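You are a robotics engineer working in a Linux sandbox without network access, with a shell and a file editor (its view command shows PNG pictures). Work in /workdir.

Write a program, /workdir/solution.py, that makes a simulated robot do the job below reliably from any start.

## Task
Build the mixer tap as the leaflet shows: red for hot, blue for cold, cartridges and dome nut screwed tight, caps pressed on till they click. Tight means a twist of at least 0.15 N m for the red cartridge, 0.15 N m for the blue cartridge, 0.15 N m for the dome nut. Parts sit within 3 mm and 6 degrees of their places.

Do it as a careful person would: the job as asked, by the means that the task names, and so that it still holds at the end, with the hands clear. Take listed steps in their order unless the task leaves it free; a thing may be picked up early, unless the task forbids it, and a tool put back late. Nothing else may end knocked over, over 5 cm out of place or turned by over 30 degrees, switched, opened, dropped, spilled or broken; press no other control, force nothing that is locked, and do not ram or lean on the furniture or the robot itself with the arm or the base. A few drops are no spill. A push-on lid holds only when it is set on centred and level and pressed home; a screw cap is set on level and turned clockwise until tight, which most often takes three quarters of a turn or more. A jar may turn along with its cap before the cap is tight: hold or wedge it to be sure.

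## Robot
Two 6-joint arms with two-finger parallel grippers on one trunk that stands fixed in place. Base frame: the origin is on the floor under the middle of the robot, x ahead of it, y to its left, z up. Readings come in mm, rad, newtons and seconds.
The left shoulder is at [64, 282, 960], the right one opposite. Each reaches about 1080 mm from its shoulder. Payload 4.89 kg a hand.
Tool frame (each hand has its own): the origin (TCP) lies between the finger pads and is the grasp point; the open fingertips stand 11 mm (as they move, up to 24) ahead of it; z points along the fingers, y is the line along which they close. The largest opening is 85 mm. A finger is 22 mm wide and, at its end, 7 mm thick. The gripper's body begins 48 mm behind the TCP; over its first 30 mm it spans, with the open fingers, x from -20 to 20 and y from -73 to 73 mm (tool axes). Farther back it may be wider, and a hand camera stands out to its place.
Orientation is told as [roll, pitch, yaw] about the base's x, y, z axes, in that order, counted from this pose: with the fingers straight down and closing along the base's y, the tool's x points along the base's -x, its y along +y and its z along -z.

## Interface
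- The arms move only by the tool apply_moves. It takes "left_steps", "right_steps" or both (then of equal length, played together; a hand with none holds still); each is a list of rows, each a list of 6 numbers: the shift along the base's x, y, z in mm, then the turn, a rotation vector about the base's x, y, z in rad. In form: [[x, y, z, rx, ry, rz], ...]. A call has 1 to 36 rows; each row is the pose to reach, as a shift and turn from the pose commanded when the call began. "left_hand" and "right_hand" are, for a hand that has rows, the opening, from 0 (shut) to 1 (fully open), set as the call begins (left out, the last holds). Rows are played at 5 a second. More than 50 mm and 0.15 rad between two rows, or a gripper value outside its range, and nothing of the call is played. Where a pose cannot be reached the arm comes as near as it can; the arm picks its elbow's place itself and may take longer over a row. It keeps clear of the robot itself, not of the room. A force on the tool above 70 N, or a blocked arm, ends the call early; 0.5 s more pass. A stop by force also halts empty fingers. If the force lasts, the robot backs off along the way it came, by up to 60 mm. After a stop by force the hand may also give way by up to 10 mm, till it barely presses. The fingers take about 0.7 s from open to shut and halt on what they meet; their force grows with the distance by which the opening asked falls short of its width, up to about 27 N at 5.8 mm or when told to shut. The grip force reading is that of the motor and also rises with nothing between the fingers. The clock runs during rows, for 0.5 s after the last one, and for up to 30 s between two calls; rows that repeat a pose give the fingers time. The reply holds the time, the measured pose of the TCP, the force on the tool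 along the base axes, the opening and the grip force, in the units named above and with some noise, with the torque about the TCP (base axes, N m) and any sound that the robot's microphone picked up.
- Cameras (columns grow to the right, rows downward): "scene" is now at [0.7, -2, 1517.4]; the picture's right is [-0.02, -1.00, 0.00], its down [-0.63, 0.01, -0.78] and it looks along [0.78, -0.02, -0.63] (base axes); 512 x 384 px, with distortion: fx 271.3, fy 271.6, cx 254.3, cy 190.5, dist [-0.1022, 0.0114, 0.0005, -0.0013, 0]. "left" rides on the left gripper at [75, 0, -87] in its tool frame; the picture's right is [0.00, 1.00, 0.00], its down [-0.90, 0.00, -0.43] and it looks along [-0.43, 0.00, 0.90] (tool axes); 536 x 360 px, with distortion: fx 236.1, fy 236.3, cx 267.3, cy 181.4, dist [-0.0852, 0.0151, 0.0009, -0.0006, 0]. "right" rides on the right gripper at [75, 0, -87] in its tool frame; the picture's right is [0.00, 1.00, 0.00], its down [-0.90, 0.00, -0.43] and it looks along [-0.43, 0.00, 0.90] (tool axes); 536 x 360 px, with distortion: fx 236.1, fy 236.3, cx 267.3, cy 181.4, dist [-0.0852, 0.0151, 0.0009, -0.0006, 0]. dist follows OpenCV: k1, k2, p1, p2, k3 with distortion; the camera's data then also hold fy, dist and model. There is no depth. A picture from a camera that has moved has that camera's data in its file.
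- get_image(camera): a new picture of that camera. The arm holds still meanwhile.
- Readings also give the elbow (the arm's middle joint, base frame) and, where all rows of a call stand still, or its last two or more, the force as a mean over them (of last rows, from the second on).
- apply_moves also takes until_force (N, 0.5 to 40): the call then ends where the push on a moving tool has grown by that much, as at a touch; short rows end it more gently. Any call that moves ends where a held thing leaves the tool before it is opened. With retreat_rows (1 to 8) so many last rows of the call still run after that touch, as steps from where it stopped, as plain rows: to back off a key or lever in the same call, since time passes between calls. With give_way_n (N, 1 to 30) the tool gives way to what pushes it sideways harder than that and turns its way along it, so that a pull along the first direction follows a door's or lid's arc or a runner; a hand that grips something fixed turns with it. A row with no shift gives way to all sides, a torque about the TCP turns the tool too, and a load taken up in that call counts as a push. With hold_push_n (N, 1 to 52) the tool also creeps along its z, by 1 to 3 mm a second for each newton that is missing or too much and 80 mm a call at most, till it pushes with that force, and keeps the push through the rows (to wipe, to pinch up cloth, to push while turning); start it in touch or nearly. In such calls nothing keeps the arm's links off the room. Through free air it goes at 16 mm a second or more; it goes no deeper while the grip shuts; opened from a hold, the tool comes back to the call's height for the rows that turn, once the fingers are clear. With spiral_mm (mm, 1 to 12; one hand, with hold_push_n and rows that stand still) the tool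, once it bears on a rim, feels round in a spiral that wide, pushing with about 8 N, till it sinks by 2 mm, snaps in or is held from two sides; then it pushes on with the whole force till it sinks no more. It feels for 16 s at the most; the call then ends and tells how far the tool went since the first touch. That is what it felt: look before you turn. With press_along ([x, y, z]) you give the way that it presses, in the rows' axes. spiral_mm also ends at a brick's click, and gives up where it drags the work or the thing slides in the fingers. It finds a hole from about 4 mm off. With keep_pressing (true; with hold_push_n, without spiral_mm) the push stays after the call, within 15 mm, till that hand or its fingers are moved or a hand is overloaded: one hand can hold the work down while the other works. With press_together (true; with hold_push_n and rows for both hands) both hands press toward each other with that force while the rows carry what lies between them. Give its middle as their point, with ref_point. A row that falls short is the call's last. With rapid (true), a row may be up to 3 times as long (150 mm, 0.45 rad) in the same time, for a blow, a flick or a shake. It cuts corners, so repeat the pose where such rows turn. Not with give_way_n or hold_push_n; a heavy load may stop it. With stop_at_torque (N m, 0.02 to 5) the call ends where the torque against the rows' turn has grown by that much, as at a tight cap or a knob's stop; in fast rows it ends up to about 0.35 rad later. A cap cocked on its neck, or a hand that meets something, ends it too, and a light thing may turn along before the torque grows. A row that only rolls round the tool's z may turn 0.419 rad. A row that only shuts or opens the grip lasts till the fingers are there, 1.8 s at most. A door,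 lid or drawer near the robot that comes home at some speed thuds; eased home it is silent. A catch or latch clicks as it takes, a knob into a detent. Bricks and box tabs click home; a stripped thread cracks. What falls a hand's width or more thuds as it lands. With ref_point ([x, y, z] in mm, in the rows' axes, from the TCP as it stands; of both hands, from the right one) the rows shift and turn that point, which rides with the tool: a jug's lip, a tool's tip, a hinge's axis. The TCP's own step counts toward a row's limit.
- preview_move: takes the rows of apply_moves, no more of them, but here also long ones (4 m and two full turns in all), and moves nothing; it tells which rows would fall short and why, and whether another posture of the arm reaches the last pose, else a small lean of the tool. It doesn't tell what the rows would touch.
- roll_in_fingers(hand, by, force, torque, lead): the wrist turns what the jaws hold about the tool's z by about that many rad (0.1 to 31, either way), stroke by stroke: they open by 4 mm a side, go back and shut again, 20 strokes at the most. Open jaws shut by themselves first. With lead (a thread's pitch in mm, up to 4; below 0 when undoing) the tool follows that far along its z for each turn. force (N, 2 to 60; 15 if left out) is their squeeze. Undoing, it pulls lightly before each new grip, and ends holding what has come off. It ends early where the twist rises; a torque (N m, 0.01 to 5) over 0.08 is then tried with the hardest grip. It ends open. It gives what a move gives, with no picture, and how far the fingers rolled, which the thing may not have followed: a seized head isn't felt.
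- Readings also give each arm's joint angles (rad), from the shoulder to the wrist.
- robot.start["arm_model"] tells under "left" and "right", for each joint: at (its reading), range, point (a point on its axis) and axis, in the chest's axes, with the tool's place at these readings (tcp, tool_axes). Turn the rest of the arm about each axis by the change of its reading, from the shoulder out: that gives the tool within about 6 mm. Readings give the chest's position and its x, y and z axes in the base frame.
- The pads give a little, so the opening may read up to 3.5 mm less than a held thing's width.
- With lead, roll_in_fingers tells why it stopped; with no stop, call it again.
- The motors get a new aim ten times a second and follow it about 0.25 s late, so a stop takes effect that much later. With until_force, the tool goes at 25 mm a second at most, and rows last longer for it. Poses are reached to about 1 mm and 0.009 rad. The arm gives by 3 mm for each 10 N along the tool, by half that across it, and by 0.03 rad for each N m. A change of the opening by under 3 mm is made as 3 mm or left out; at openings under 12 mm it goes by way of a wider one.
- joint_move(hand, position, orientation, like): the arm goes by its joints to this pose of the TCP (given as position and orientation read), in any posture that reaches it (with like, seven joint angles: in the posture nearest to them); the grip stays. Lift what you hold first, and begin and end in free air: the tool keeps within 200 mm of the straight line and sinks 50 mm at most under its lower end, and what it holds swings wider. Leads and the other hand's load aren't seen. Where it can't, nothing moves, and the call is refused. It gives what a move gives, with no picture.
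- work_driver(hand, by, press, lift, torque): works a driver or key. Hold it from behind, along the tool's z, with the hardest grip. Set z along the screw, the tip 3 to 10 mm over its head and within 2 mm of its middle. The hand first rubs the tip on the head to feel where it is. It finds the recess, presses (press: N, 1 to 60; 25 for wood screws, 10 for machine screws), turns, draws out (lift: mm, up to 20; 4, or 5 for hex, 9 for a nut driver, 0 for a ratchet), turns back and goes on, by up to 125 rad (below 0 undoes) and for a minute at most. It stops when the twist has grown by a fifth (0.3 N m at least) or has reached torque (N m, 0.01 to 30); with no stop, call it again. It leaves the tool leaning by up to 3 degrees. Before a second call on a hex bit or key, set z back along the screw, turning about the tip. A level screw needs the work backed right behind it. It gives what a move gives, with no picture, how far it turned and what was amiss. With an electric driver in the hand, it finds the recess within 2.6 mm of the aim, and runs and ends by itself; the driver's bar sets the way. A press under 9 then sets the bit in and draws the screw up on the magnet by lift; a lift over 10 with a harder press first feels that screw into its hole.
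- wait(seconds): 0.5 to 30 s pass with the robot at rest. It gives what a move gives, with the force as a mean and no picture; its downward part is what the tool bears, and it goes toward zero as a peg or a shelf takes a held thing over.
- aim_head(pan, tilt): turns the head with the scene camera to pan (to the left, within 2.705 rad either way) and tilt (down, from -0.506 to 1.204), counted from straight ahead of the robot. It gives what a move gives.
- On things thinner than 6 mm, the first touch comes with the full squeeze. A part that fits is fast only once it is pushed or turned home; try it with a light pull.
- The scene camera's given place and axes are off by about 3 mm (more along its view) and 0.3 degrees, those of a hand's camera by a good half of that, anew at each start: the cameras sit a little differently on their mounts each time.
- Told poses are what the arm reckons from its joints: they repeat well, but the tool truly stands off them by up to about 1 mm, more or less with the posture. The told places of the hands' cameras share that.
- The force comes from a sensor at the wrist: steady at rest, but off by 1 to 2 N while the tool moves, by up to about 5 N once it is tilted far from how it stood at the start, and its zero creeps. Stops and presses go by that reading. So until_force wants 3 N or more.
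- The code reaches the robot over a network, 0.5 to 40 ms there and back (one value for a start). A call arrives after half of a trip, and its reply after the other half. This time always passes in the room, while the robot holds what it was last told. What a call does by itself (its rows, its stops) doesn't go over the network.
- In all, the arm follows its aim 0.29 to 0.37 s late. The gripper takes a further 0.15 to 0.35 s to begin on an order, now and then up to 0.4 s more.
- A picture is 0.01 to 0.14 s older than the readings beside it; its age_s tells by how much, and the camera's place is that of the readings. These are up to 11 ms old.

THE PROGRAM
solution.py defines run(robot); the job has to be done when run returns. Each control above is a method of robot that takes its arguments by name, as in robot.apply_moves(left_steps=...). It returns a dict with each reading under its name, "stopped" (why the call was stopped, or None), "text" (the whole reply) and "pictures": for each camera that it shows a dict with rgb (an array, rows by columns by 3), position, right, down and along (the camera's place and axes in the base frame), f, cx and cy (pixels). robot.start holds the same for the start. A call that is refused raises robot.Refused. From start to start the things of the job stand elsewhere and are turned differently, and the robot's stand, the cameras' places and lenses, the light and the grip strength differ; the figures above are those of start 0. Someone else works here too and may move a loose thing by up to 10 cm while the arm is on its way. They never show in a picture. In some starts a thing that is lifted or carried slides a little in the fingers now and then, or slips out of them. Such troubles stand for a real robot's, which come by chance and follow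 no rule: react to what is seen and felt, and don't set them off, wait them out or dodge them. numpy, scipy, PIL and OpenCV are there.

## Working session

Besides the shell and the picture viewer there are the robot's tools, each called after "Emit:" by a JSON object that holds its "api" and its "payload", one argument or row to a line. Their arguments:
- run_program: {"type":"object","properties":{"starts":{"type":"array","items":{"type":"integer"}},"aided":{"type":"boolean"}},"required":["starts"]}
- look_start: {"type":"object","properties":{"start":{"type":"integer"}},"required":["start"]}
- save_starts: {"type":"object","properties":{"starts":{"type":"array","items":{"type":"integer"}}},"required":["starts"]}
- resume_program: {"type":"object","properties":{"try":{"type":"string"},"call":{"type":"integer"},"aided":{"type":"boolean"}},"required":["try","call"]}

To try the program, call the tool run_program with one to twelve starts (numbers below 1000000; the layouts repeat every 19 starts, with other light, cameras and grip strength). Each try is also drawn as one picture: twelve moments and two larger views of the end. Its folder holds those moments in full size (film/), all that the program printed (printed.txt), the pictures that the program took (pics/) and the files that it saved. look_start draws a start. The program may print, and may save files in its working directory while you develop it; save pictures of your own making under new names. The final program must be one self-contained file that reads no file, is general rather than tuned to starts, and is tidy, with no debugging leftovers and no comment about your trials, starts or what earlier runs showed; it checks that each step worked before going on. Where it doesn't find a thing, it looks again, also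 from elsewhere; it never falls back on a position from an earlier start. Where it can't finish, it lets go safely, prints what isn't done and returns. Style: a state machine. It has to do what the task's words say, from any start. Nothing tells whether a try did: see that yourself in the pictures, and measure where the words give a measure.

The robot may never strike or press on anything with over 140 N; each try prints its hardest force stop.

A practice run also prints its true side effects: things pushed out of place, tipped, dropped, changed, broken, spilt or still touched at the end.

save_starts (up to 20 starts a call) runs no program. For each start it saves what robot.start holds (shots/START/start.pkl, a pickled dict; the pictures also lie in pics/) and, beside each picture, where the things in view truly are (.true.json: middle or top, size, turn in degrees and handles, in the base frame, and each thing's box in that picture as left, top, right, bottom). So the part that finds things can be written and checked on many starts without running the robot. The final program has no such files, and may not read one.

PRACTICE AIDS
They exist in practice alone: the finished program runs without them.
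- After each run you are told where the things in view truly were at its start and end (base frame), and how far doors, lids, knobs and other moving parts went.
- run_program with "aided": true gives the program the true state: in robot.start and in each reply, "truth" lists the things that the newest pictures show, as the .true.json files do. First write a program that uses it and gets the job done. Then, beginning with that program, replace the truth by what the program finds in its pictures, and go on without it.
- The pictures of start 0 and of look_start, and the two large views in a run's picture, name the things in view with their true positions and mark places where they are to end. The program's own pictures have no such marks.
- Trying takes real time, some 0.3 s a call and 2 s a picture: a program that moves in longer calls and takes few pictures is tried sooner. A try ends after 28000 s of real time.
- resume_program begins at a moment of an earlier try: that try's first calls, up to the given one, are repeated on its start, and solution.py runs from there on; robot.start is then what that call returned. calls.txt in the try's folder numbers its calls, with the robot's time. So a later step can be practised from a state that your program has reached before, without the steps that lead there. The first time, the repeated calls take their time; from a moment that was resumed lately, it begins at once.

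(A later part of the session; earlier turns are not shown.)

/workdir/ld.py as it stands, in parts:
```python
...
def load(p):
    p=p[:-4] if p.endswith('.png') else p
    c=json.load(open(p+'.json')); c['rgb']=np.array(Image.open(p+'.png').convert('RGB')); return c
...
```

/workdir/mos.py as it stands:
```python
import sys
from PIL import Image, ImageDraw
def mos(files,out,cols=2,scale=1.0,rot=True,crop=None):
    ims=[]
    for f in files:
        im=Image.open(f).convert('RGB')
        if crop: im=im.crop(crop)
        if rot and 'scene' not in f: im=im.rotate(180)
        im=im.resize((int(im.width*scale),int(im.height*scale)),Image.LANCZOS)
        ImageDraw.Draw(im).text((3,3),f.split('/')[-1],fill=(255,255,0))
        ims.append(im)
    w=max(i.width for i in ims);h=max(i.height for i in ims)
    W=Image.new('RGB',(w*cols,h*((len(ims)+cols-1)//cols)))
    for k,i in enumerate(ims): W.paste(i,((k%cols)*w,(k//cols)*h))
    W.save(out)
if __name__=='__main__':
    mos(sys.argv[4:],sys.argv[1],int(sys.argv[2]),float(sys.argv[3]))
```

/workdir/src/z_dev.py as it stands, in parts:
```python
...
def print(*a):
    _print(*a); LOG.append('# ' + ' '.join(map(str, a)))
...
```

```bash
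cd /workdir; grep -n "^==" runs/012_start13/log.txt | head -30 | tr '\n' ' '; echo; awk '/== insert 0/,/== choose 1/' runs/012_start13/log.txt | cut -c1-260; awk '/== insert 2/,/== choose 3/' runs/012_start13/log.txt | cut -c1-250 | head -50; tail -16 runs/012_start13/log.txt | cut -c1-330
```

```text
1:== survey 0 rubber seal 38:== choose 0 rubber seal 40:== pick 0 rubber seal 50:== carry 0 rubber seal 53:== insert 0 rubber seal 61:== release 0 rubber seal 63:== check 0 rubber seal 66:== choose 1 rubber seal 69:== pick 1 rubber seal 78:== carry 1 rubber seal 81:== insert 1 rubber seal 87:== release 1 rubber seal 89:== check 1 rubber seal 92:== choose 2 red cartridge 95:== pick 2 red cartridge 105:== carry 2 red cartridge 108:== insert 2 red cartridge 115:== start_thread 2 red cartridge 120:== screw 2 red cartridge 162:== check 2 red cartridge 165:== choose 3 blue cartridge 168:== pick 3 blue cartridge 177:== carry 3 blue cartridge 180:== insert 3 blue cartridge 186:== start_thread 3 blue cartridge 191:== screw 3 blue cartridge 323:== check 3 blue cartridge 326:== choose 4 chrome cover 329:== pick 4 chrome cover 338:== carry 4 chrome cover 
== insert 0 rubber seal
47 t84.9 l 2r [-2.89, 0.04, -0.44, -0.0, 0.0, 0.0]  > [848.0, 44.9, 1012.2] [0.002, -0.175, -0.35] F[0.1, -0.7, -0.1] T[0.09, 0.03, 0.01] w14.0  
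48 t86.5 l 5r [0.31, 0.34, -68.09, -0.0, 0.0, 0.0]  > [848.0, 44.9, 944.5] [0.002, -0.175, -0.35] F[0.4, -0.3, 0.4] T[0.05, 0.08, 0.0] w14.0  
49 pic 050_left rubber seal [850.0, 44.0, 921.0] yaw -171.0 tilt 1 rel [ 1.9 -0.2 23.5]
50 t89.0 l 8r [0.0, 0.0, -11.39, 0.0, 0.0, 0.0] {'until_force': 4} > [848.3, 45.2, 935.7] [0.0, -0.175, -0.35] F[-0.5, -0.1, 0.8] T[0.0, -0.04, 0.02] w14.0 stopped in row 8 (left hand): the force on the tool changed by as much as was asked; the commanded pose 
51 t106.2 l 4r [0.0, 0.0, 0.0, 0.0, 0.0, 0.0] {'hold_push_n': 10, 'spiral_mm': 4} > [849.9, 47.1, 935.7] [-0.002, -0.18, -0.349] F[4.8, -1.9, 7.0] T[0.03, 0.0, 0.0] w13.6  ['the left tool went since the first touch: [1.8, 1.8, 0.0]']
52 t107.0 l 1r [0.0, 0.0, 3.0, 0.0, 0.0, 0.0]  > [848.9, 47.7, 935.9] [-0.002, -0.174, -0.349] F[1.5, -0.6, 2.5] T[0.09, 0.0, -0.01] w13.6  
# insert rubber seal l 10 [0.6 2.4 1.8] RELEASE
== release 0 rubber seal
53 t108.2 l 1r [0.0, 0.0, 0.0, 0.0, 0.0, 0.0] {'left_hand': 0.36} > [848.9, 47.7, 934.8] [-0.002, -0.174, -0.349] F[-0.6, -0.2, 1.1] T[-0.01, 0.01, 0.0] w30.8  
== check 0 rubber seal
54 t109.9 l 5r [0.0, 0.0, 78.06, 0.0, -0.0, -0.0]  > [848.4, 47.8, 1012.9] [-0.002, -0.174, -0.349] F[0.1, -0.2, 0.3] T[0.03, 0.03, 0.0] w30.8  
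55 pic 056_left rubber seal [850.0, 45.0, 900.0] yaw -153.0 tilt 17 rel [ 17.1  -1.9 111.6]
== choose 1 rubber seal
== insert 2 red cartridge
86 t150.5 l 2r [-2.47, 0.73, -0.04, -0.0, 0.0, -0.0]  > [846.8, 46.4, 1013.6] [0.003, -0.089, -0.349] F[-0.2, 0.1, -0.6] T[-0.01, -0.02, 0.0] w26.0  
87 t152.1 l 5r [0.53, -0.47, -61.71, -0.0, 0.0, -0.0]  > [848.0, 46.0, 951.5] [-0.005, -0.091, -0.349] F[-0.1, -0.1, -0.4] T[0.03, 0.0, 0.01] w26.0  
88 pic 089_left red cartridge [850.0, 45.0, 949.0] yaw -170.0 tilt 0 rel [-2.  -0.2  2.7]
89 t153.0 l 1r [-0.67, -0.07, 0.39, 0.01, 0.0, 0.0]  > [847.1, 45.8, 952.0] [0.002, -0.08, -0.349] F[0.0, 0.0, -0.3] T[0.01, 0.02, 0.0] w26.0  
90 t155.2 l 7r [0.0, 0.0, -9.59, 0.0, 0.0, 0.0] {'until_force': 4} > [848.2, 45.8, 942.5] [0.003, -0.089, -0.349] F[-0.2, -0.2, -2.5] T[0.04, -0.01, 0.02] w26.0 stopped in row 7 (left hand): the force on the tool changed by as much as was asked; the 
# insert red cartridge l 5 [ 1.  -0.1 -0.9] START_THREAD
== start_thread 2 red cartridge
91 t160.4 l 23r [4.87, 1.03, -0.48, 0.0, 0.0, -2.05] {'stop_at_torque': 0.15} > [852.1, 46.3, 941.9] [0.0, -0.084, -2.398] F[-0.7, -0.4, -3.4] T[0.04, -0.02, 0.01] w26.0  
92 t161.8 l 6r [0.0, 0.0, 3.0, 0.0, 0.0, 0.0] {'until_force': 3.5} > [852.1, 46.3, 941.9] [0.0, -0.084, -2.398] F[-1.2, -0.3, -1.8] T[0.07, 0.0, 0.0] w26.0 stopped in row 5 (left hand): the force on the tool changed by as much as was asked; the comma
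# pull True 0.0
93 t163.1 l 1r [0.0, 0.0, 0.0, 0.0, 0.0, 0.0] {'left_hand': 0.49} > [852.1, 46.3, 941.9] [0.0, -0.084, -2.398] F[-0.1, 0.0, 0.1] T[0.01, -0.01, 0.0] w42.0  
== screw 2 red cartridge
94 t167.5 l 18r [-22.09, -1.35, 70.96, 0.1, 0.02, 2.12]  > [830.0, 45.7, 1012.8] [0.003, 0.002, -0.276] F[0.4, 0.3, 0.0] T[-0.04, 0.05, 0.0] w42.0  
95 pic 096_left red cartridge [850.0, 45.0, 940.0] yaw 73.0 tilt 0 rel [-19.6   4.6  72.8]
96 t168.6 l 2r [13.07, 0.94, 0.06, -0.0, -0.0, 0.0] {'left_hand': 0.49} > [842.5, 46.3, 1013.0] [-0.005, 0.0, -0.276] F[0.0, -0.2, 0.8] T[0.03, 0.0, -0.01] w42.0  
97 t172.3 l 3r [7.06, -1.6, -71.55, 0.0, -0.0, 0.0] {'until_force': 6} > [850.2, 45.6, 941.6] [0.004, 0.002, -0.276] F[0.1, -0.1, 1.0] T[0.01, 0.02, 0.0] w42.0  
98 t176.1 l 16r [-0.64, -0.9, -0.15, -0.0, -0.01, 2.07]  > [849.1, 44.3, 941.6] [-0.003, 0.0, 1.798] F[0.1, -0.4, 0.0] T[0.06, 0.02, -0.01] w42.0  
99 t178.1 l 1r [0.0, 0.0, 0.0, 0.0, 0.0, 0.0] {'left_hand': 0.0} > [850.0, 44.7, 941.8] [-0.007, 0.002, 1.799] F[4.1, 0.0, 0.4] T[0.0, -0.09, -0.01] w26.0  
100 t185.2 l 30r [-0.44, 0.0, -1.07, 0.01, 0.0, -2.99] {'stop_at_torque': 0.13} > [850.1, 45.4, 941.2] [0.002, -0.007, -1.202] F[5.2, 1.8, 2.9] T[0.06, 0.03, 0.02] w26.0  
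101 t190.0 l 21r [-0.54, -0.7, -0.95, 0.01, -0.0, -2.0] {'stop_at_torque': 0.13} > [850.5, 45.0, 940.7] [0.004, 0.008, 3.088] F[5.4, 4.9, 1.9] T[-0.02, -0.24, 0.02] w26.0  
102 t192.1 l 1r [0.0, 0.0, 0.0, 0.0, 0.0, 0.0] {'left_hand': 0.49} > [850.4, 45.0, 940.5] [0.004, 0.008, 3.086] F[-0.1, -0.1, 0.3] T[0.02, 0.0, 0.0] w42.0  
# stroke 7.04 False 3.063
103 t196.9 l 21r [-0.84, -0.3, -0.25, -0.01, 0.01, 2.93]  > [847.9, 43.0, 939.5] [0.0, -0.004, -0.26] F[-0.4, 0.0, 1.0] T[0.01, -0.06, -0.01] w42.0  
104 t201.1 l 18r [1.66, 1.7, 0.75, -0.0, 0.0, 2.3]  > [849.3, 44.9, 939.8] [0.0, -0.004, 2.037] F[-0.3, -0.4, 0.3] T[0.06, -0.04, 0.0] w42.0  
105 t202.6 l 1r [0.0, 0.0, 0.0, 0.0, 0.0, 0.0] {'left_hand': 0.0} > [850.1, 45.2, 940.0] [-0.002, -0.004, 2.037] F[2.8, 0.4, 0.5] T[0.06, -0.06, 0.0] w26.0  
106 t209.2 l 30r [-0.54, -0.5, -0.46, -0.0, 0.01, -2.99] {'stop_at_torque': 0.13} > [850.3, 44.5, 939.2] [0.002, -0.003, -0.951] F[7.8, -1.8, 0.6] T[-0.03, -0.03, 0.01] w26.0  
107 t214.6 l 24r [-0.74, 0.2, -0.2, 0.0, 0.0, -2.25] {'stop_at_torque': 0.13} > [849.5, 44.8, 938.8] [0.0, 0.012, 3.082] F[8.6, -1.7, -0.3] T[0.01, 0.0, 0.02] w26.0  
108 t216.5 l 1r [0.0, 0.0, 0.0, 0.0, 0.0, 0.0] {'left_hand': 0.49} > [849.6, 44.8, 938.8] [0.0, 0.01, 3.082] F[0.2, 0.3, -0.3] T[-0.04, 0.02, -0.01] w42.0  
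# stroke 12.28 False -0.668
109 t221.3 l 21r [-0.04, -0.1, 0.2, -0.01, 0.0, 2.93]  > [848.0, 44.0, 939.9] [0.002, -0.005, -0.264] F[0.0, -0.3, 0.0] T[0.04, 0.0, -0.01] w42.0  
110 t225.6 l 18r [1.56, 0.7, -0.9, -0.01, 0.0, 2.3]  > [850.0, 45.0, 938.8] [0.0, 0.004, 2.028] F[-0.1, -0.1, 0.2] T[0.02, -0.02, 0.0] w42.0  
111 t226.8 l 1r [0.0, 0.0, 0.0, 0.0, 0.0, 0.0] {'left_hand': 0.0} > [850.3, 45.1, 938.9] [-0.002, 0.004, 2.028] F[1.7, 0.1, 0.7] T[0.07, -0.02, -0.01] w26.0  
112 t233.4 l 30r [-0.74, -0.4, -0.61, 0.01, -0.0, -2.99] {'stop_at_torque': 0.13} > [850.4, 44.5, 938.0] [-0.004, 0.0, -0.963] F[4.0, -0.1, 0.9] T[-0.04, 0.02, 0.02] w26.0  
113 t238.9 l 24r [-0.84, 0.2, -0.24, -0.0, -0.0, -2.24] {'stop_at_torque': 0.13} > [849.9, 45.0, 937.6] [0.005, 0.004, 3.086] F[6.6, -0.6, 0.4] T[0.01, -0.16, 0.02] w26.0  
114 t240.5 l 1r [0.0, 0.0, 0.0, 0.0, 0.0, 0.0] {'left_hand': 0.49} > [849.9, 45.0, 937.6] [0.005, 0.004, 3.086] F[0.1, -0.1, 0.5] T[0.02, 0.02, -0.01] w42.0  
# stroke 17.51 False -2.055
115 t245.3 l 21r [-0.34, -0.3, 0.16, -0.0, 0.01, 2.93]  > [847.5, 44.3, 938.0] [-0.002, -0.005, -0.264] F[-0.9, 0.2, 0.9] T[-0.02, -0.11, -0.01] w42.0  
116 t249.6 l 18r [2.06, 0.4, -0.24, -0.0, 0.01, 2.3]  > [849.9, 45.2, 937.9] [-0.002, -0.005, 2.037] F[0.0, 0.4, 0.5] T[-0.04, -0.01, 0.0] w42.0  
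117 t250.8 l 1r [0.0, 0.0, 0.0, 0.0, 0.0, 0.0] {'left_hand': 0.0} > [850.1, 45.3, 938.0] [-0.002, -0.005, 2.037] F[1.5, 0.5, 1.0] T[-0.01, 0.03, -0.01] w26.0  
118 t254.2 l 30r [-0.54, -0.6, -0.96, -0.0, 0.01, -2.99] {'stop_at_torque': 0.13} > [850.6, 45.3, 937.6] [-0.002, -0.002, 0.99] F[0.2, 1.3, 0.6] T[-0.04, -0.04, -0.16] w26.0 stopped in row 12 (left hand): the torque grew by the amount asked; the comm
119 t255.4 l 1r [0.0, 0.0, 0.0, 0.0, 0.0, 0.0] {'left_hand': 0.49} > [850.6, 45.3, 937.6] [-0.002, 0.0, 0.998] F[-0.3, 0.3, 0.3] T[-0.05, -0.05, 0.0] w42.0  
# stroke 18.55 True 0.578
120 t259.4 l 17r [-1.04, -0.6, -0.09, 0.0, -0.0, -2.1]  > [849.3, 44.0, 937.7] [-0.004, -0.001, -1.105] F[0.3, -0.2, 0.2] T[0.03, 0.05, 0.0] w42.0  
121 t260.3 l 1r [0.26, 0.7, -0.19, 0.0, -0.0, 0.0]  > [849.4, 45.2, 938.1] [0.009, 0.002, -1.105] F[-0.2, 0.0, -0.1] T[0.0, -0.01, 0.0] w42.0  
122 t262.1 l 1r [0.0, 0.0, 0.0, 0.0, 0.0, 0.0] {'left_hand': 0.0} > [849.7, 45.2, 938.1] [0.01, 0.002, -1.103] F[1.9, 0.6, 0.4] T[0.06, -0.09, 0.0] w26.0  
123 t263.3 l 35r [-0.14, -0.5, -0.83, -0.0, 0.01, -1.0] {'stop_at_torque': 0.24} > [849.9, 45.4, 938.1] [0.004, -0.002, -1.152] F[0.4, 0.3, 0.6] T[0.09, -0.03, -0.19] w26.0 stopped in row 3 (left hand): the torque grew by the amount asked; the comman
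124 t264.7 l 1r [0.0, 0.0, 0.0, 0.0, 0.0, 0.0] {'left_hand': 0.49} > [849.9, 45.4, 938.1] [0.004, -0.002, -1.152] F[-0.3, -0.3, 0.0] T[0.05, -0.05, 0.0] w42.0  
# stroke 18.6 True -0.475
125 t265.8 l 2r [-0.34, -0.7, -0.6, 0.0, 0.0, 0.0]  > [849.8, 44.2, 936.8] [0.004, -0.002, -1.152] F[0.3, -0.2, 0.6] T[0.04, 0.04, 0.01] w42.0  
351 t632.3 r 2r [1.06, 0.71, -13.41, -0.01, -0.0, 0.0]  > [849.3, 44.2, 1003.3] [-0.003, -0.175, 0.349] F[0.5, -0.2, 0.5] T[0.05, 0.07, 0.06] w18.3  
352 pic 353_right red handle cap [851.0, 45.0, 982.0] yaw -148.0 tilt 0 rel [ 1.9  0.2 21.3]
353 t634.8 r 10r [0.0, 0.0, -14.01, 0.0, 0.0, 0.0] {'until_force': 4} > [848.7, 44.2, 993.4] [-0.002, -0.175, 0.349] F[-0.8, 0.4, 0.6] T[-0.03, 0.01, 0.05] w18.3 stopped in row 10 (right hand): the force on the tool changed by as much as was asked; the commanded pose now  
354 t640.9 r 4r [0.0, 0.0, 0.0, 0.0, 0.0, 0.0] {'hold_push_n': 10, 'spiral_mm': 4} > [847.8, 43.8, 989.6] [-0.002, -0.19, 0.342] F[0.7, 0.5, 1.0] T[0.02, 0.06, 0.03] w18.3 stopped in row 4 (right hand): it sank and bears again, or is held from two sides; the commanded pose is now t ['the right tool went since the first touch: [-
355 t641.7 r 1r [0.0, 0.0, 3.0, 0.0, 0.0, 0.0]  > [847.8, 43.7, 992.5] [-0.002, -0.19, 0.342] F[0.4, 0.0, -0.2] T[0.0, 0.03, 0.02] w18.3  
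# insert red handle cap r 10 [-1.1 -0.1  2.3] CLICK
== click 8 red handle cap
356 t643.5 r 6r [0.0, 0.0, 0.0, 0.0, 0.0, 0.0] {'hold_push_n': 24} > [847.7, 44.1, 987.8] [-0.002, -0.206, 0.34] F[0.0, -0.1, 22.4] T[0.01, -0.03, 0.0] w18.3  ['heard: snap']
357 t644.3 r 1r [0.0, 0.0, 6.0, 0.0, 0.0, 0.0]  > [847.8, 44.2, 987.7] [-0.002, -0.201, 0.342] F[-0.3, -0.2, 13.5] T[0.03, -0.01, 0.04] w18.3  
== release 8 red handle cap
358 t646.0 r 1r [0.0, 0.0, 0.0, 0.0, 0.0, 0.0] {'right_hand': 0.36} > [847.8, 44.0, 987.8] [-0.005, -0.201, 0.342] F[-0.3, 0.0, -0.2] T[0.01, -0.04, 0.02] w30.8  
== check 8 red handle cap
359 t647.2 r 3r [0.0, 0.0, 28.37, 0.0, 0.0, 0.0]  > [847.1, 43.8, 1007.1] [-0.002, -0.192, 0.342] F[0.7, 0.4, 0.2] T[-0.06, 0.09, 0.03] w30.8  
# CHECK: the right hand did not get where it was sent
== give_up 8 red handle cap
# Not done: red handle cap, blue handle cap, glide ring, swivel spout, glide ring, dome nut
```

```bash
cd /workdir; awk '/== insert 6/,/== choose 7/' runs/012_start2/log.txt | cut -c1-420;  awk '/== insert 8/,/== choose 9/' runs/012_start2/log.txt | cut -c1-420; awk '/== insert 9/,0' runs/012_start2/log.txt | cut -c1-420; head -37 runs/012_start13/log.txt | cut -c1-220 | sed -n 12,22p
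```

```text
== insert 6 tap handle
428 t705.6 l 3r [58.67, -19.31, 0.16, 0.0, -0.01, -0.0]  > [752.3, -100.4, 1016.5] [-0.002, 0.0, -0.695] F[-1.1, 0.4, -0.7] T[-0.03, -0.15, 0.02] w45.9  
429 t706.7 l 2r [1.4, -1.12, -15.5, 0.0, -0.0, -0.0]  > [753.8, -101.7, 1001.5] [0.003, -0.004, -0.701] F[-0.4, -0.2, 0.7] T[0.04, -0.03, 0.0] w45.9  
430 pic 431_left tap handle [753.0, -101.0, 987.0] yaw 140.0 tilt 0 rel [ 1.1 -0.  14.5]
431 t709.5 l 11r [0.0, 0.0, -16.0, 0.0, 0.0, 0.0] {'until_force': 4} > [754.2, -102.3, 990.6] [0.002, -0.007, -0.7] F[-0.5, -1.1, -0.3] T[0.06, -0.11, 0.02] w45.9 stopped in row 11 (left hand): the force on the tool changed by as much as was asked; the commanded pose now l 
432 t718.4 l 4r [0.0, 0.0, 0.0, 0.0, 0.0, 0.0] {'hold_push_n': 10, 'spiral_mm': 4} > [754.9, -103.2, 963.9] [0.002, 0.003, -0.7] F[-0.4, -0.4, 0.6] T[0.08, 0.01, 0.0] w45.9 stopped in row 4 (left hand): it sank and bears again, or is held from two sides; the commanded pose is now th ['the left tool went since the first touch: [0.8, -0.9, -0.1]']
433 t719.3 l 1r [0.0, 0.0, 3.0, 0.0, 0.0, 0.0]  > [755.2, -103.1, 966.6] [0.002, 0.003, -0.7] F[-0.6, -0.3, -1.4] T[0.05, -0.05, 0.01] w45.9  
# insert tap handle l 0 [ 1.5 -1.5  2.6] RELEASE
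== release 6 tap handle
434 t720.7 l 1r [0.0, 0.0, 0.0, 0.0, 0.0, 0.0] {'left_hand': 0.68} > [755.2, -103.1, 966.7] [0.002, 0.003, -0.7] F[-0.5, -0.5, -0.8] T[0.08, -0.05, 0.01] w58.0  
== check 6 tap handle
435 t722.2 l 4r [-4.19, 2.24, 49.66, -0.0, 0.0, -0.0]  > [751.4, -101.4, 1016.3] [0.002, 0.004, -0.702] F[-0.1, -0.4, -1.3] T[0.07, -0.02, 0.0] w58.0  
436 pic 437_left tap handle [754.0, -103.0, 949.0] yaw 140.0 tilt 0 rel [-3.3  0.3 67.3]
== choose 7 tap handle
== insert 8 red handle cap
471 t775.2 r 4r [80.28, 15.35, 0.06, 0.0, 0.0, 0.39]  > [753.5, -105.7, 1016.5] [-0.005, 0.002, 0.171] F[0.9, 0.3, -0.2] T[-0.11, 0.14, 0.0] w18.9  
472 t776.2 r 2r [0.18, 0.75, -14.7, 0.01, -0.0, 0.0]  > [754.3, -104.5, 1002.2] [0.004, 0.0, 0.169] F[0.9, 0.6, 0.6] T[-0.11, 0.14, 0.03] w18.9  
473 pic 474_right red handle cap [754.0, -103.0, 982.0] yaw -159.0 tilt 1 rel [ 0.   1.4 20.2]
474 t777.1 r 1r [-0.62, -0.45, -0.4, -0.0, -0.0, 0.01]  > [754.3, -105.4, 1002.1] [0.003, 0.0, 0.178] F[1.4, 0.3, 0.2] T[-0.08, 0.21, 0.03] w18.9  
475 t778.0 r 1r [-0.62, 0.45, -0.3, -0.0, -0.0, -0.0]  > [753.1, -105.4, 1001.1] [-0.007, 0.002, 0.178] F[0.5, 0.1, 0.3] T[-0.04, 0.07, 0.04] w18.9  
476 t778.9 r 1r [0.58, 0.45, 0.7, 0.01, -0.0, -0.0]  > [753.3, -104.4, 1002.0] [0.004, 0.0, 0.169] F[0.8, 0.1, 0.4] T[-0.05, 0.14, 0.03] w18.9  
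477 t779.7 r 1r [0.38, -0.55, -0.2, -0.0, -0.0, 0.01]  > [754.0, -105.3, 1002.4] [0.003, 0.0, 0.178] F[0.6, 0.4, 0.5] T[-0.12, 0.11, 0.01] w18.9  
478 t782.2 r 10r [0.0, 0.0, -14.1, 0.0, 0.0, 0.0] {'until_force': 4} > [753.7, -104.9, 992.6] [0.003, 0.0, 0.178] F[1.6, 0.6, 0.5] T[0.0, 0.17, -0.01] w18.3 stopped in row 10 (right hand): the force on the tool changed by as much as was asked; the commanded pose now  
479 t789.5 r 4r [0.0, 0.0, 0.0, 0.0, 0.0, 0.0] {'hold_push_n': 10, 'spiral_mm': 4} > [754.8, -103.4, 987.8] [-0.005, 0.012, 0.178] F[-0.6, 0.0, 0.8] T[-0.1, 0.07, 0.03] w18.3 stopped in row 4 (right hand): it sank and bears again, or is held from two sides; the commanded pose is now t ['the right tool went since the first touch: [0.8, 1.2, -4.3]']
480 t790.3 r 1r [0.0, 0.0, 3.0, 0.0, 0.0, 0.0]  > [754.5, -103.3, 989.6] [-0.005, 0.012, 0.178] F[0.4, 0.6, -0.5] T[-0.09, 0.08, 0.03] w18.3  
# insert red handle cap r 0 [0.5 1.5 0.3] CLICK
== click 8 red handle cap
481 t792.2 r 6r [0.0, 0.0, 0.0, 0.0, 0.0, 0.0] {'hold_push_n': 24} > [754.3, -103.5, 984.1] [-0.003, 0.006, 0.178] F[-1.7, -3.6, 23.0] T[-0.05, 0.3, 0.02] w18.3  ['heard: snap']
482 t793.0 r 1r [0.0, 0.0, 6.0, 0.0, 0.0, 0.0]  > [754.4, -103.5, 984.1] [-0.002, 0.007, 0.178] F[0.5, -0.5, 11.6] T[-0.03, 0.22, 0.02] w18.3  
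== release 8 red handle cap
483 t794.7 r 1r [0.0, 0.0, 0.0, 0.0, 0.0, 0.0] {'right_hand': 0.36} > [754.3, -103.6, 984.1] [-0.002, 0.005, 0.176] F[1.9, 0.2, 0.3] T[-0.07, 0.28, 0.02] w30.7  
== check 8 red handle cap
484 t796.0 r 3r [0.0, 0.0, 32.16, 0.0, 0.0, -0.0]  > [754.8, -102.8, 1010.3] [0.0, 0.014, 0.178] F[1.8, 0.1, -0.6] T[-0.04, 0.27, 0.0] w30.7  
485 pic 486_right red handle cap [754.0, -103.0, 967.0] yaw -155.0 tilt 0 rel [ 0.2 -0.1 43.3]
== choose 9 blue handle cap
== insert 9 blue handle cap
496 t808.9 r 8r [-0.08, -0.62, -0.14, 0.01, 0.0, 0.8]  > [603.3, -118.4, 1021.9] [0.003, 0.002, 0.347] F[2.2, 0.2, -0.6] T[-0.06, 0.32, -0.01] w18.9  
497 t810.0 r 2r [0.32, 0.28, -19.5, -0.0, -0.0, 0.0]  > [603.5, -118.3, 1002.2] [0.0, -0.005, 0.356] F[1.3, 0.6, 0.2] T[-0.12, 0.21, 0.04] w18.9  
498 pic 499_right blue handle cap [603.0, -117.0, 982.0] yaw -149.0 tilt 2 rel [ 0.1  1.4 20.2]
499 t812.5 r 9r [0.0, 0.0, -13.3, 0.0, 0.0, 0.0] {'until_force': 4} > [604.0, -117.7, 992.9] [0.0, -0.005, 0.354] F[2.1, 0.3, -0.1] T[-0.02, 0.28, 0.02] w18.9 stopped in row 9 (right hand): the force on the tool changed by as much as was asked; the commanded pose now l 
500 t815.7 r 4r [0.0, 0.0, 0.0, 0.0, 0.0, 0.0] {'hold_push_n': 10, 'spiral_mm': 4} > [604.1, -116.8, 986.9] [0.003, -0.003, 0.355] F[1.6, 0.9, 1.2] T[-0.04, 0.2, 0.0] w18.3 stopped in row 4 (right hand): it sank and bears again, or is held from two sides; the commanded pose is now t ['the right tool went since the first touch: [0.3, 0.9, -5.7]', 'heard: snap']
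501 t816.5 r 1r [0.0, 0.0, 3.0, 0.0, 0.0, 0.0]  > [604.1, -116.8, 986.8] [0.003, -0.002, 0.355] F[0.7, 0.2, -6.8] T[-0.01, 0.15, -0.01] w18.3  
# insert blue handle cap r 0 [ 0.5  1.4 -3.1] CLICK
== click 9 blue handle cap
502 t818.4 r 6r [0.0, 0.0, 0.0, 0.0, 0.0, 0.0] {'hold_push_n': 24} > [604.9, -116.7, 984.0] [0.0, -0.009, 0.354] F[-4.1, -2.4, 24.2] T[-0.1, 0.4, -0.01] w18.3  
503 t819.3 r 1r [0.0, 0.0, 6.0, 0.0, 0.0, 0.0]  > [604.9, -116.7, 984.0] [0.0, -0.01, 0.354] F[0.7, -1.1, 11.6] T[-0.06, 0.24, 0.02] w18.3  
504 t821.1 r 6r [0.0, 0.0, 0.0, 0.0, 0.0, 0.0] {'hold_push_n': 30} > [604.8, -116.7, 984.0] [-0.002, -0.01, 0.354] F[-1.8, -2.0, 29.9] T[-0.19, 0.48, 0.0] w18.3  
505 t822.0 r 1r [0.0, 0.0, 7.5, 0.0, 0.0, 0.0]  > [604.9, -116.6, 984.0] [0.0, -0.01, 0.354] F[0.7, -0.8, 13.0] T[-0.13, 0.32, 0.0] w18.3  
# CLICK: no click
== give_up 9 blue handle cap
# Not done: blue handle cap, glide ring, swivel spout, glide ring, dome nut
11 pic 012_left rubber seal [725.0, -195.0, 868.0] yaw 180.0 tilt 0 rel [130.2 133.1 156.8]
12 t24.5 l 22r [-7.14, -10.36, -11.33, -0.0, 0.0, -2.46]  > [765.8, -25.1, 1014.2] [-0.002, 0.002, -0.346] F[0.4, 0.1, 0.5] T[0.0, 0.05, 0.0] w0.0  
13 t25.9 l 4r [-0.04, -0.76, -105.29, 0.0, -0.0, -0.0]  > [765.8, -26.2, 908.6] [0.007, 0.003, -0.354] F[-0.1, -0.1, 0.9] T[0.02, -0.01, 0.0] w0.0  
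14 t29.8 l 22r [0.0, 0.0, -22.0, 0.0, 0.0, 0.0] {'until_force': 4} > [766.1, -26.3, 895.8] [0.005, 0.004, -0.354] F[-0.1, -0.1, 1.8] T[0.03, 0.01, 0.01] w0.0 stopped in row 17 (left hand): the force on the tool changed b
15 t31.2 l 4r [0.0, 0.0, 0.0, 0.0, 0.0, 0.0] {'hold_push_n': 4} > [766.1, -26.3, 895.8] [0.007, 0.002, -0.354] F[-0.1, -0.3, 3.6] T[0.04, -0.01, 0.02] w0.0  
16 t35.3 l 17r [-316.1, 446.3, 224.06, -0.01, -0.0, 0.35]  > [450.0, 419.9, 1118.2] [-0.003, -0.005, -0.002] F[-0.5, -0.4, 0.4] T[0.07, -0.07, 0.0] w0.0  
17 t39.5 r 18r [320.06, 379.71, -94.8, -0.0, -0.0, -2.17] {'right_hand': 0.0} > [770.0, -40.3, 1024.8] [0.0, -0.005, -2.168] F[0.6, -0.2, 0.3] T[0.01, 0.07, -0.01] w0.0  
18 pic 019_right rubber seal [725.0, -195.0, 868.0] yaw 180.0 tilt 0 rel [-152.4   49.8  157.6]
19 t42.2 r 10r [46.85, -18.98, 0.2, 0.01, 0.0, 1.25] {'right_hand': 0.0} > [817.7, -59.1, 1025.3] [0.0, 0.003, -0.918] F[1.2, 0.3, -0.3] T[-0.06, 0.19, -0.01] w0.0  
20 pic 021_right rubber seal [725.0, -195.0, 868.0] yaw 180.0 tilt 0 rel [ -52.1 -156.2  157.1]
21 t45.3 r 12r [-7.24, 44.6, -0.3, -0.0, -0.0, 1.25] {'right_hand': 0.0} > [809.8, -14.4, 1024.7] [0.0, 0.0, 0.33] F[0.4, 0.6, -0.3] T[-0.08, 0.06, 0.0] w0.0  
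```

```bash
cd /workdir; cat > /tmp/t4.py <<'E'
import re,sys,numpy as np
np.set_printoptions(suppress=True,linewidth=200)
for f in sys.argv[1:]:
  aim={}
  for l in open(f).read().split('\n')[:112]:
    m=re.match(r'(\d+) t\S+ (\w) (\d+)r (\[.*?\]) (.*?)> (\[.*?\]) (\[.*?\]) F(\[.*?\]) T\[.*?\] w\S+ (.*)',l)
    if not m: continue
    h=m[2]; d=np.array(eval(m[4])[:3]); p=np.array(eval(m[6]))
    if h not in aim or m[9].startswith('stopped') or 'hold' in m[5]: aim[h]=p; print(m[1],h,'reset',p); continue
    aim[h]=aim[h]+d; print(m[1],h,m[3],aim[h].round(2),p,(p-aim[h]).round(1),eval(m[7])[2])
E
python /tmp/t4.py runs/012_start13/log.txt
```

```text
1 r reset [ 450.  -420.2 1119.8]
2 l reset [ 754.7  -39.5 1025.3]
4 l 11 [ 731.13  -28.9  1025.  ] [ 731.2  -28.6 1024.7] [ 0.1  0.3 -0.3] -1.644
6 l 11 [ 790.89  -24.6  1025.3 ] [ 791.4  -23.9 1025.1] [ 0.5  0.7 -0.2] -0.391
8 l 8 [ 799.67    0.55 1025.2 ] [ 800.1    1.7 1024.8] [ 0.4  1.1 -0.4] 0.458
10 l 14 [ 773.12  -15.77 1025.4 ] [ 772.9  -15.5 1025.3] [-0.2  0.3 -0.1] 2.109
12 l 22 [ 765.98  -26.13 1014.07] [ 765.8  -25.1 1014.2] [-0.2  1.   0.1] -0.346
13 l 4 [765.94 -26.89 908.78] [765.8 -26.2 908.6] [-0.1  0.7 -0.2] -0.354
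14 l reset [766.1 -26.3 895.8]
15 l reset [766.1 -26.3 895.8]
16 l 17 [ 450.    420.   1119.86] [ 450.   419.9 1118.2] [ 0.  -0.1 -1.7] -0.002
17 r 18 [ 770.06  -40.49 1025.  ] [ 770.   -40.3 1024.8] [-0.1  0.2 -0.2] -2.168
19 r 10 [ 816.91  -59.47 1025.2 ] [ 817.7  -59.1 1025.3] [0.8 0.4 0.1] -0.918
21 r 12 [ 809.67  -14.87 1024.9 ] [ 809.8  -14.4 1024.7] [ 0.1  0.5 -0.2] 0.33
23 r 11 [ 732.12   -7.93 1025.2 ] [ 732.7   -7.7 1026. ] [0.6 0.2 0.8] 1.58
25 r 11 [ 753.96  -15.42 1024.2 ] [ 754.2  -15.6 1024.1] [ 0.2 -0.2 -0.1] 2.829
27 r 22 [ 767.73  -25.6  1015.42] [ 767.8  -25.5 1015.4] [ 0.1  0.1 -0. ] 0.347
28 r 4 [767.9  -25.88 910.28] [768.2 -25.6 910.3] [0.3 0.3 0. ] 0.349
29 r reset [768.1 -25.4 895.6]
30 r reset [768.1 -25.4 895.6]
31 r 10 [ 822.13 -282.78 1059.67] [ 822.  -283.4 1057.6] [-0.1 -0.6 -2.1] 0.157
33 r 10 [ 450.13 -419.38 1121.74] [ 449.5 -419.3 1119.5] [-0.6  0.1 -2.2] 0.005
34 l 11 [ 806.63  220.45 1061.52] [ 806.7  220.3 1060.2] [ 0.1 -0.1 -1.3] -0.236
36 l 11 [ 723.4  -193.97 1014.18] [ 722.9 -194.3 1012.3] [-0.5 -0.3 -1.9] -0.527
38 l 4 [ 723.97 -193.79  910.73] [ 724.3 -194.1  909.4] [ 0.3 -0.3 -1.3] -0.527
40 l 1 [ 723.14 -193.81  910.18] [ 723.3 -194.2  909.9] [ 0.2 -0.4 -0.3] -0.519
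41 l 4 [ 723.14 -193.81  892.13] [ 723.1 -194.2  890.8] [-0.  -0.4 -1.3] -0.519
42 l 1 [ 723.14 -193.81  892.13] [ 723.  -194.3  891.1] [-0.1 -0.5 -1. ] -0.519
44 l 4 [ 723.61 -193.63  904.88] [ 723.6 -193.6  903.9] [-0.  0. -1.] -0.527
45 l 10 [ 850.5    44.99 1013.84] [ 851.2   45.2 1013.3] [ 0.7  0.2 -0.5] -0.35
47 l 2 [ 847.61   45.03 1013.4 ] [ 848.    44.9 1012.2] [ 0.4 -0.1 -1.2] -0.35
48 l 5 [847.92  45.37 945.31] [848.   44.9 944.5] [ 0.1 -0.5 -0.8] -0.35
50 l reset [848.3  45.2 935.7]
51 l reset [849.9  47.1 935.7]
52 l 1 [849.9  47.1 938.7] [848.9  47.7 935.9] [-1.   0.6 -2.8] -0.349
53 l 1 [849.9  47.1 938.7] [848.9  47.7 934.8] [-1.   0.6 -3.9] -0.349
54 l 5 [ 849.9    47.1  1016.76] [ 848.4   47.8 1012.9] [-1.5  0.7 -3.9] -0.349
56 l 15 [ 451.5   419.3  1123.72] [ 449.8  420.  1119.4] [-1.7  0.7 -4.3] -0.002
57 r 9 [ 725.63 -250.08 1014.91] [ 725.6 -249.4 1012.6] [-0.   0.7 -2.3] 0.005
59 r 4 [ 725.03 -250.68  909.94] [ 724.9 -250.4  907.7] [-0.1  0.3 -2.2] -0.003
61 r 4 [ 725.03 -250.68  892.87] [ 724.9 -250.6  890.5] [-0.1  0.1 -2.4] -0.003
62 r 1 [ 725.03 -250.68  892.87] [ 724.9 -250.7  890.8] [-0.1 -0.  -2.1] -0.004
64 r 4 [ 725.13 -249.98  904.7 ] [ 724.8 -249.6  902. ] [-0.3  0.4 -2.7] -0.004
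65 r 8 [ 841.5  -105.52 1015.37] [ 840.9 -105.2 1013.3] [-0.6  0.3 -2.1] 0.174
67 r 2 [ 844.05 -105.45 1014.74] [ 843.9 -105.3 1012.4] [-0.1  0.1 -2.3] 0.182
68 r 5 [ 843.6  -105.28  946.14] [ 843.8 -105.5  944.6] [ 0.2 -0.2 -1.5] 0.173
70 r reset [ 843.4 -105.5  934.5]
71 r 1 [ 843.4 -105.5  934.5] [ 843.4 -105.5  934.4] [ 0.   0.  -0.1] 0.173
72 r 5 [ 843.4  -105.5  1012.77] [ 843.6 -105.2 1012.7] [ 0.2  0.3 -0.1] 0.173
74 r 14 [ 449.8  -420.3  1119.74] [ 449.8 -419.8 1119.8] [0.  0.5 0.1] -0.002
75 l 12 [ 821.47  226.59 1017.18] [ 819.6  226.8 1012.9] [-1.9  0.2 -4.3] -0.522
77 l 3 [821.64 227.08 969.32] [820.6 227.8 965.5] [-1.   0.7 -3.8] -0.522
79 l 1 [820.81 226.57 968.86] [819.3 226.7 964.3] [-1.5  0.1 -4.6] -0.522
80 l 14 [820.81 226.57 902.6 ] [819.3 226.6 898.9] [-1.5  0.  -3.7] -0.522
81 l 1 [820.81 226.57 902.6 ] [819.3 226.8 898.9] [-1.5  0.2 -3.7] -0.53
83 l 3 [821.28 227.06 913.74] [820.  227.1 909.2] [-1.3  0.  -4.5] -0.52
84 l 8 [ 850.84   45.56 1017.4 ] [ 849.8   45.2 1012.9] [-1.  -0.4 -4.5] -0.349
86 l 2 [ 848.37   46.29 1017.36] [ 846.8   46.4 1013.6] [-1.6  0.1 -3.8] -0.349
87 l 5 [848.9   45.82 955.65] [848.   46.  951.5] [-0.9  0.2 -4.1] -0.349
89 l 1 [848.23  45.75 956.04] [847.1  45.8 952. ] [-1.1  0.  -4. ] -0.349
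```

```bash
cd /workdir; cat > /tmp/t5.py <<'E'
import json,sys
for f in sys.argv[1:]:
  P=json.load(open(f+'/pics.json'))
  for k,v in P.items():
    s=[(t['centre'],t['tilt']) for t in v['truth'] if 'seal' in t['name'] and t['centre'][2]>880]
    if s: print(k,v['state'],v['done'],s)
E
python /tmp/t5.py runs/012_start13 runs/012_start2; cd runs/012_start13/pics; ls *.png | tr '\n' ' '; python /workdir/mos.py /tmp/a.png 4 0.9 033_right.png 036_left.png 038_left.png 040_left.png 044_left.png 047_left.png 050_left.png 056_left.png 074_right.png 086_left.png 089_left.png 096_left.png
```

```text
47 carry 0 [([853.0, 44.0, 990.0], 1)]
50 insert 0 [([850.0, 44.0, 921.0], 1)]
56 check 0 [([850.0, 45.0, 900.0], 17)]
59 pick 1 [([850.0, 45.0, 900.0], 17)]
61 pick 1 [([850.0, 45.0, 900.0], 17)]
64 pick 1 [([850.0, 45.0, 900.0], 17)]
67 carry 1 [([850.0, 45.0, 900.0], 17), ([841.0, -105.0, 991.0], 2)]
70 insert 1 [([850.0, 45.0, 900.0], 17), ([844.0, -106.0, 922.0], 2)]
74 check 1 [([850.0, 45.0, 900.0], 17), ([843.0, -105.0, 900.0], 15)]
77 pick 2 [([850.0, 45.0, 900.0], 17), ([843.0, -105.0, 900.0], 15)]
79 pick 2 [([850.0, 45.0, 900.0], 17), ([843.0, -105.0, 900.0], 15)]
83 pick 2 [([850.0, 45.0, 900.0], 17), ([843.0, -105.0, 900.0], 15)]
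86 carry 2 [([850.0, 45.0, 900.0], 17), ([843.0, -105.0, 900.0], 15)]
89 insert 2 [([850.0, 45.0, 900.0], 17), ([843.0, -105.0, 900.0], 15)]
96 screw 2 [([850.0, 46.0, 898.0], 0), ([843.0, -105.0, 900.0], 13)]
131 check 2 [([849.0, 46.0, 898.0], 0), ([843.0, -105.0, 898.0], 0)]
134 pick 3 [([843.0, -105.0, 898.0], 0)]
136 pick 3 [([843.0, -105.0, 898.0], 0)]
139 pick 3 [([843.0, -105.0, 898.0], 0)]
142 carry 3 [([843.0, -105.0, 898.0], 0)]
145 insert 3 [([843.0, -105.0, 898.0], 0)]
151 screw 3 [([843.0, -105.0, 898.0], 0)]
258 check 3 [([843.0, -105.0, 898.0], 0)]
47 carry 0 [([693.0, -145.0, 991.0], 0)]
50 insert 0 [([753.0, -105.0, 921.0], 0)]
56 check 0 [([753.0, -104.0, 898.0], 0)]
59 pick 1 [([753.0, -104.0, 898.0], 0)]
61 pick 1 [([753.0, -104.0, 898.0], 0)]
64 pick 1 [([753.0, -104.0, 898.0], 0)]
67 carry 1 [([603.0, -137.0, 991.0], 0), ([753.0, -104.0, 898.0], 0)]
70 insert 1 [([604.0, -114.0, 921.0], 0), ([753.0, -104.0, 898.0], 0)]
74 check 1 [([604.0, -114.0, 898.0], 0), ([753.0, -104.0, 898.0], 0)]
76 pick 2 [([753.0, -104.0, 898.0], 0)]
78 pick 2 [([753.0, -104.0, 898.0], 0)]
81 pick 2 [([753.0, -104.0, 898.0], 0)]
84 carry 2 [([604.0, -114.0, 898.0], 0), ([753.0, -104.0, 898.0], 0)]
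87 insert 2 [([753.0, -104.0, 898.0], 0)]
93 screw 2 [([605.0, -114.0, 898.0], 0), ([753.0, -104.0, 898.0], 0)]
131 check 2 [([605.0, -114.0, 898.0], 0), ([753.0, -103.0, 898.0], 0)]
134 pick 3 [([605.0, -114.0, 898.0], 0)]
136 pick 3 [([605.0, -114.0, 898.0], 0)]
139 pick 3 [([605.0, -114.0, 898.0], 0)]
142 carry 3 [([605.0, -114.0, 898.0], 0)]
145 insert 3 [([605.0, -114.0, 898.0], 0)]
378 check 3 [([604.0, -115.0, 898.0], 0)]
380 pick 4 [([604.0, -115.0, 898.0], 0)]
382 pick 4 [([604.0, -115.0, 898.0], 0)]
385 pick 4 [([604.0, -115.0, 898.0], 0)]
388 carry 4 [([604.0, -115.0, 898.0], 0)]
391 insert 4 [([604.0, -115.0, 898.0], 0)]
399 check 4 [([604.0, -115.0, 898.0], 0)]
000_left.png 000_right.png 000_scene.png 004_left.png 006_left.png 009_left.png 011_left.png 014_left.png 024_right.png 027_right.png 029_right.png 032_right.png 034_right.png 042_right.png 046_left.png 049_left.png 051_left.png 056_left.png 059_left.png 063_left.png 070_left.png 074_right.png 076_right.png 080_right.png 083_right.png 087_right.png 091_right.png 095_left.png 097_left.png 102_left.png 105_left.png 109_left.png 117_left.png 160_left.png 164_right.png 166_right.png 169_right.png 172_right.png 175_right.png 182_right.png 298_right.png 301_left.png 303_left.png 306_left.png 310_left.png 313_left.png 322_left.png 324_left.png 326_left.png 329_left.png 333_left.png 336_left.png 341_left.png 343_left.png 345_left.png 349_left.png 352_left.png 355_left.png 361_left.png 363_left.png 365_left.png 368_left.png 371_left.png 374_left.png 381_left.png 384_right.png 386_right.png 391_right.png 394_right.png 397_right.png Traceback (most recent call last):
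  File "/workdir/mos.py", line 17, in <module>
    mos(sys.argv[4:],sys.argv[1],int(sys.argv[2]),float(sys.argv[3]))
    ~~~^^^^^^^^^^^^^^^^^^^^^^^^^^^^^^^^^^^^^^^^^^^^^^^^^^^^^^^^^^^^^^
  File "/workdir/mos.py", line 6, in mos
    im=Image.open(f).convert('RGB')
       ~~~~~~~~~~^^^
    fp = builtins.open(filename, "rb")
FileNotFoundError: [Errno 2] No such file or directory: '033_right.png'
```

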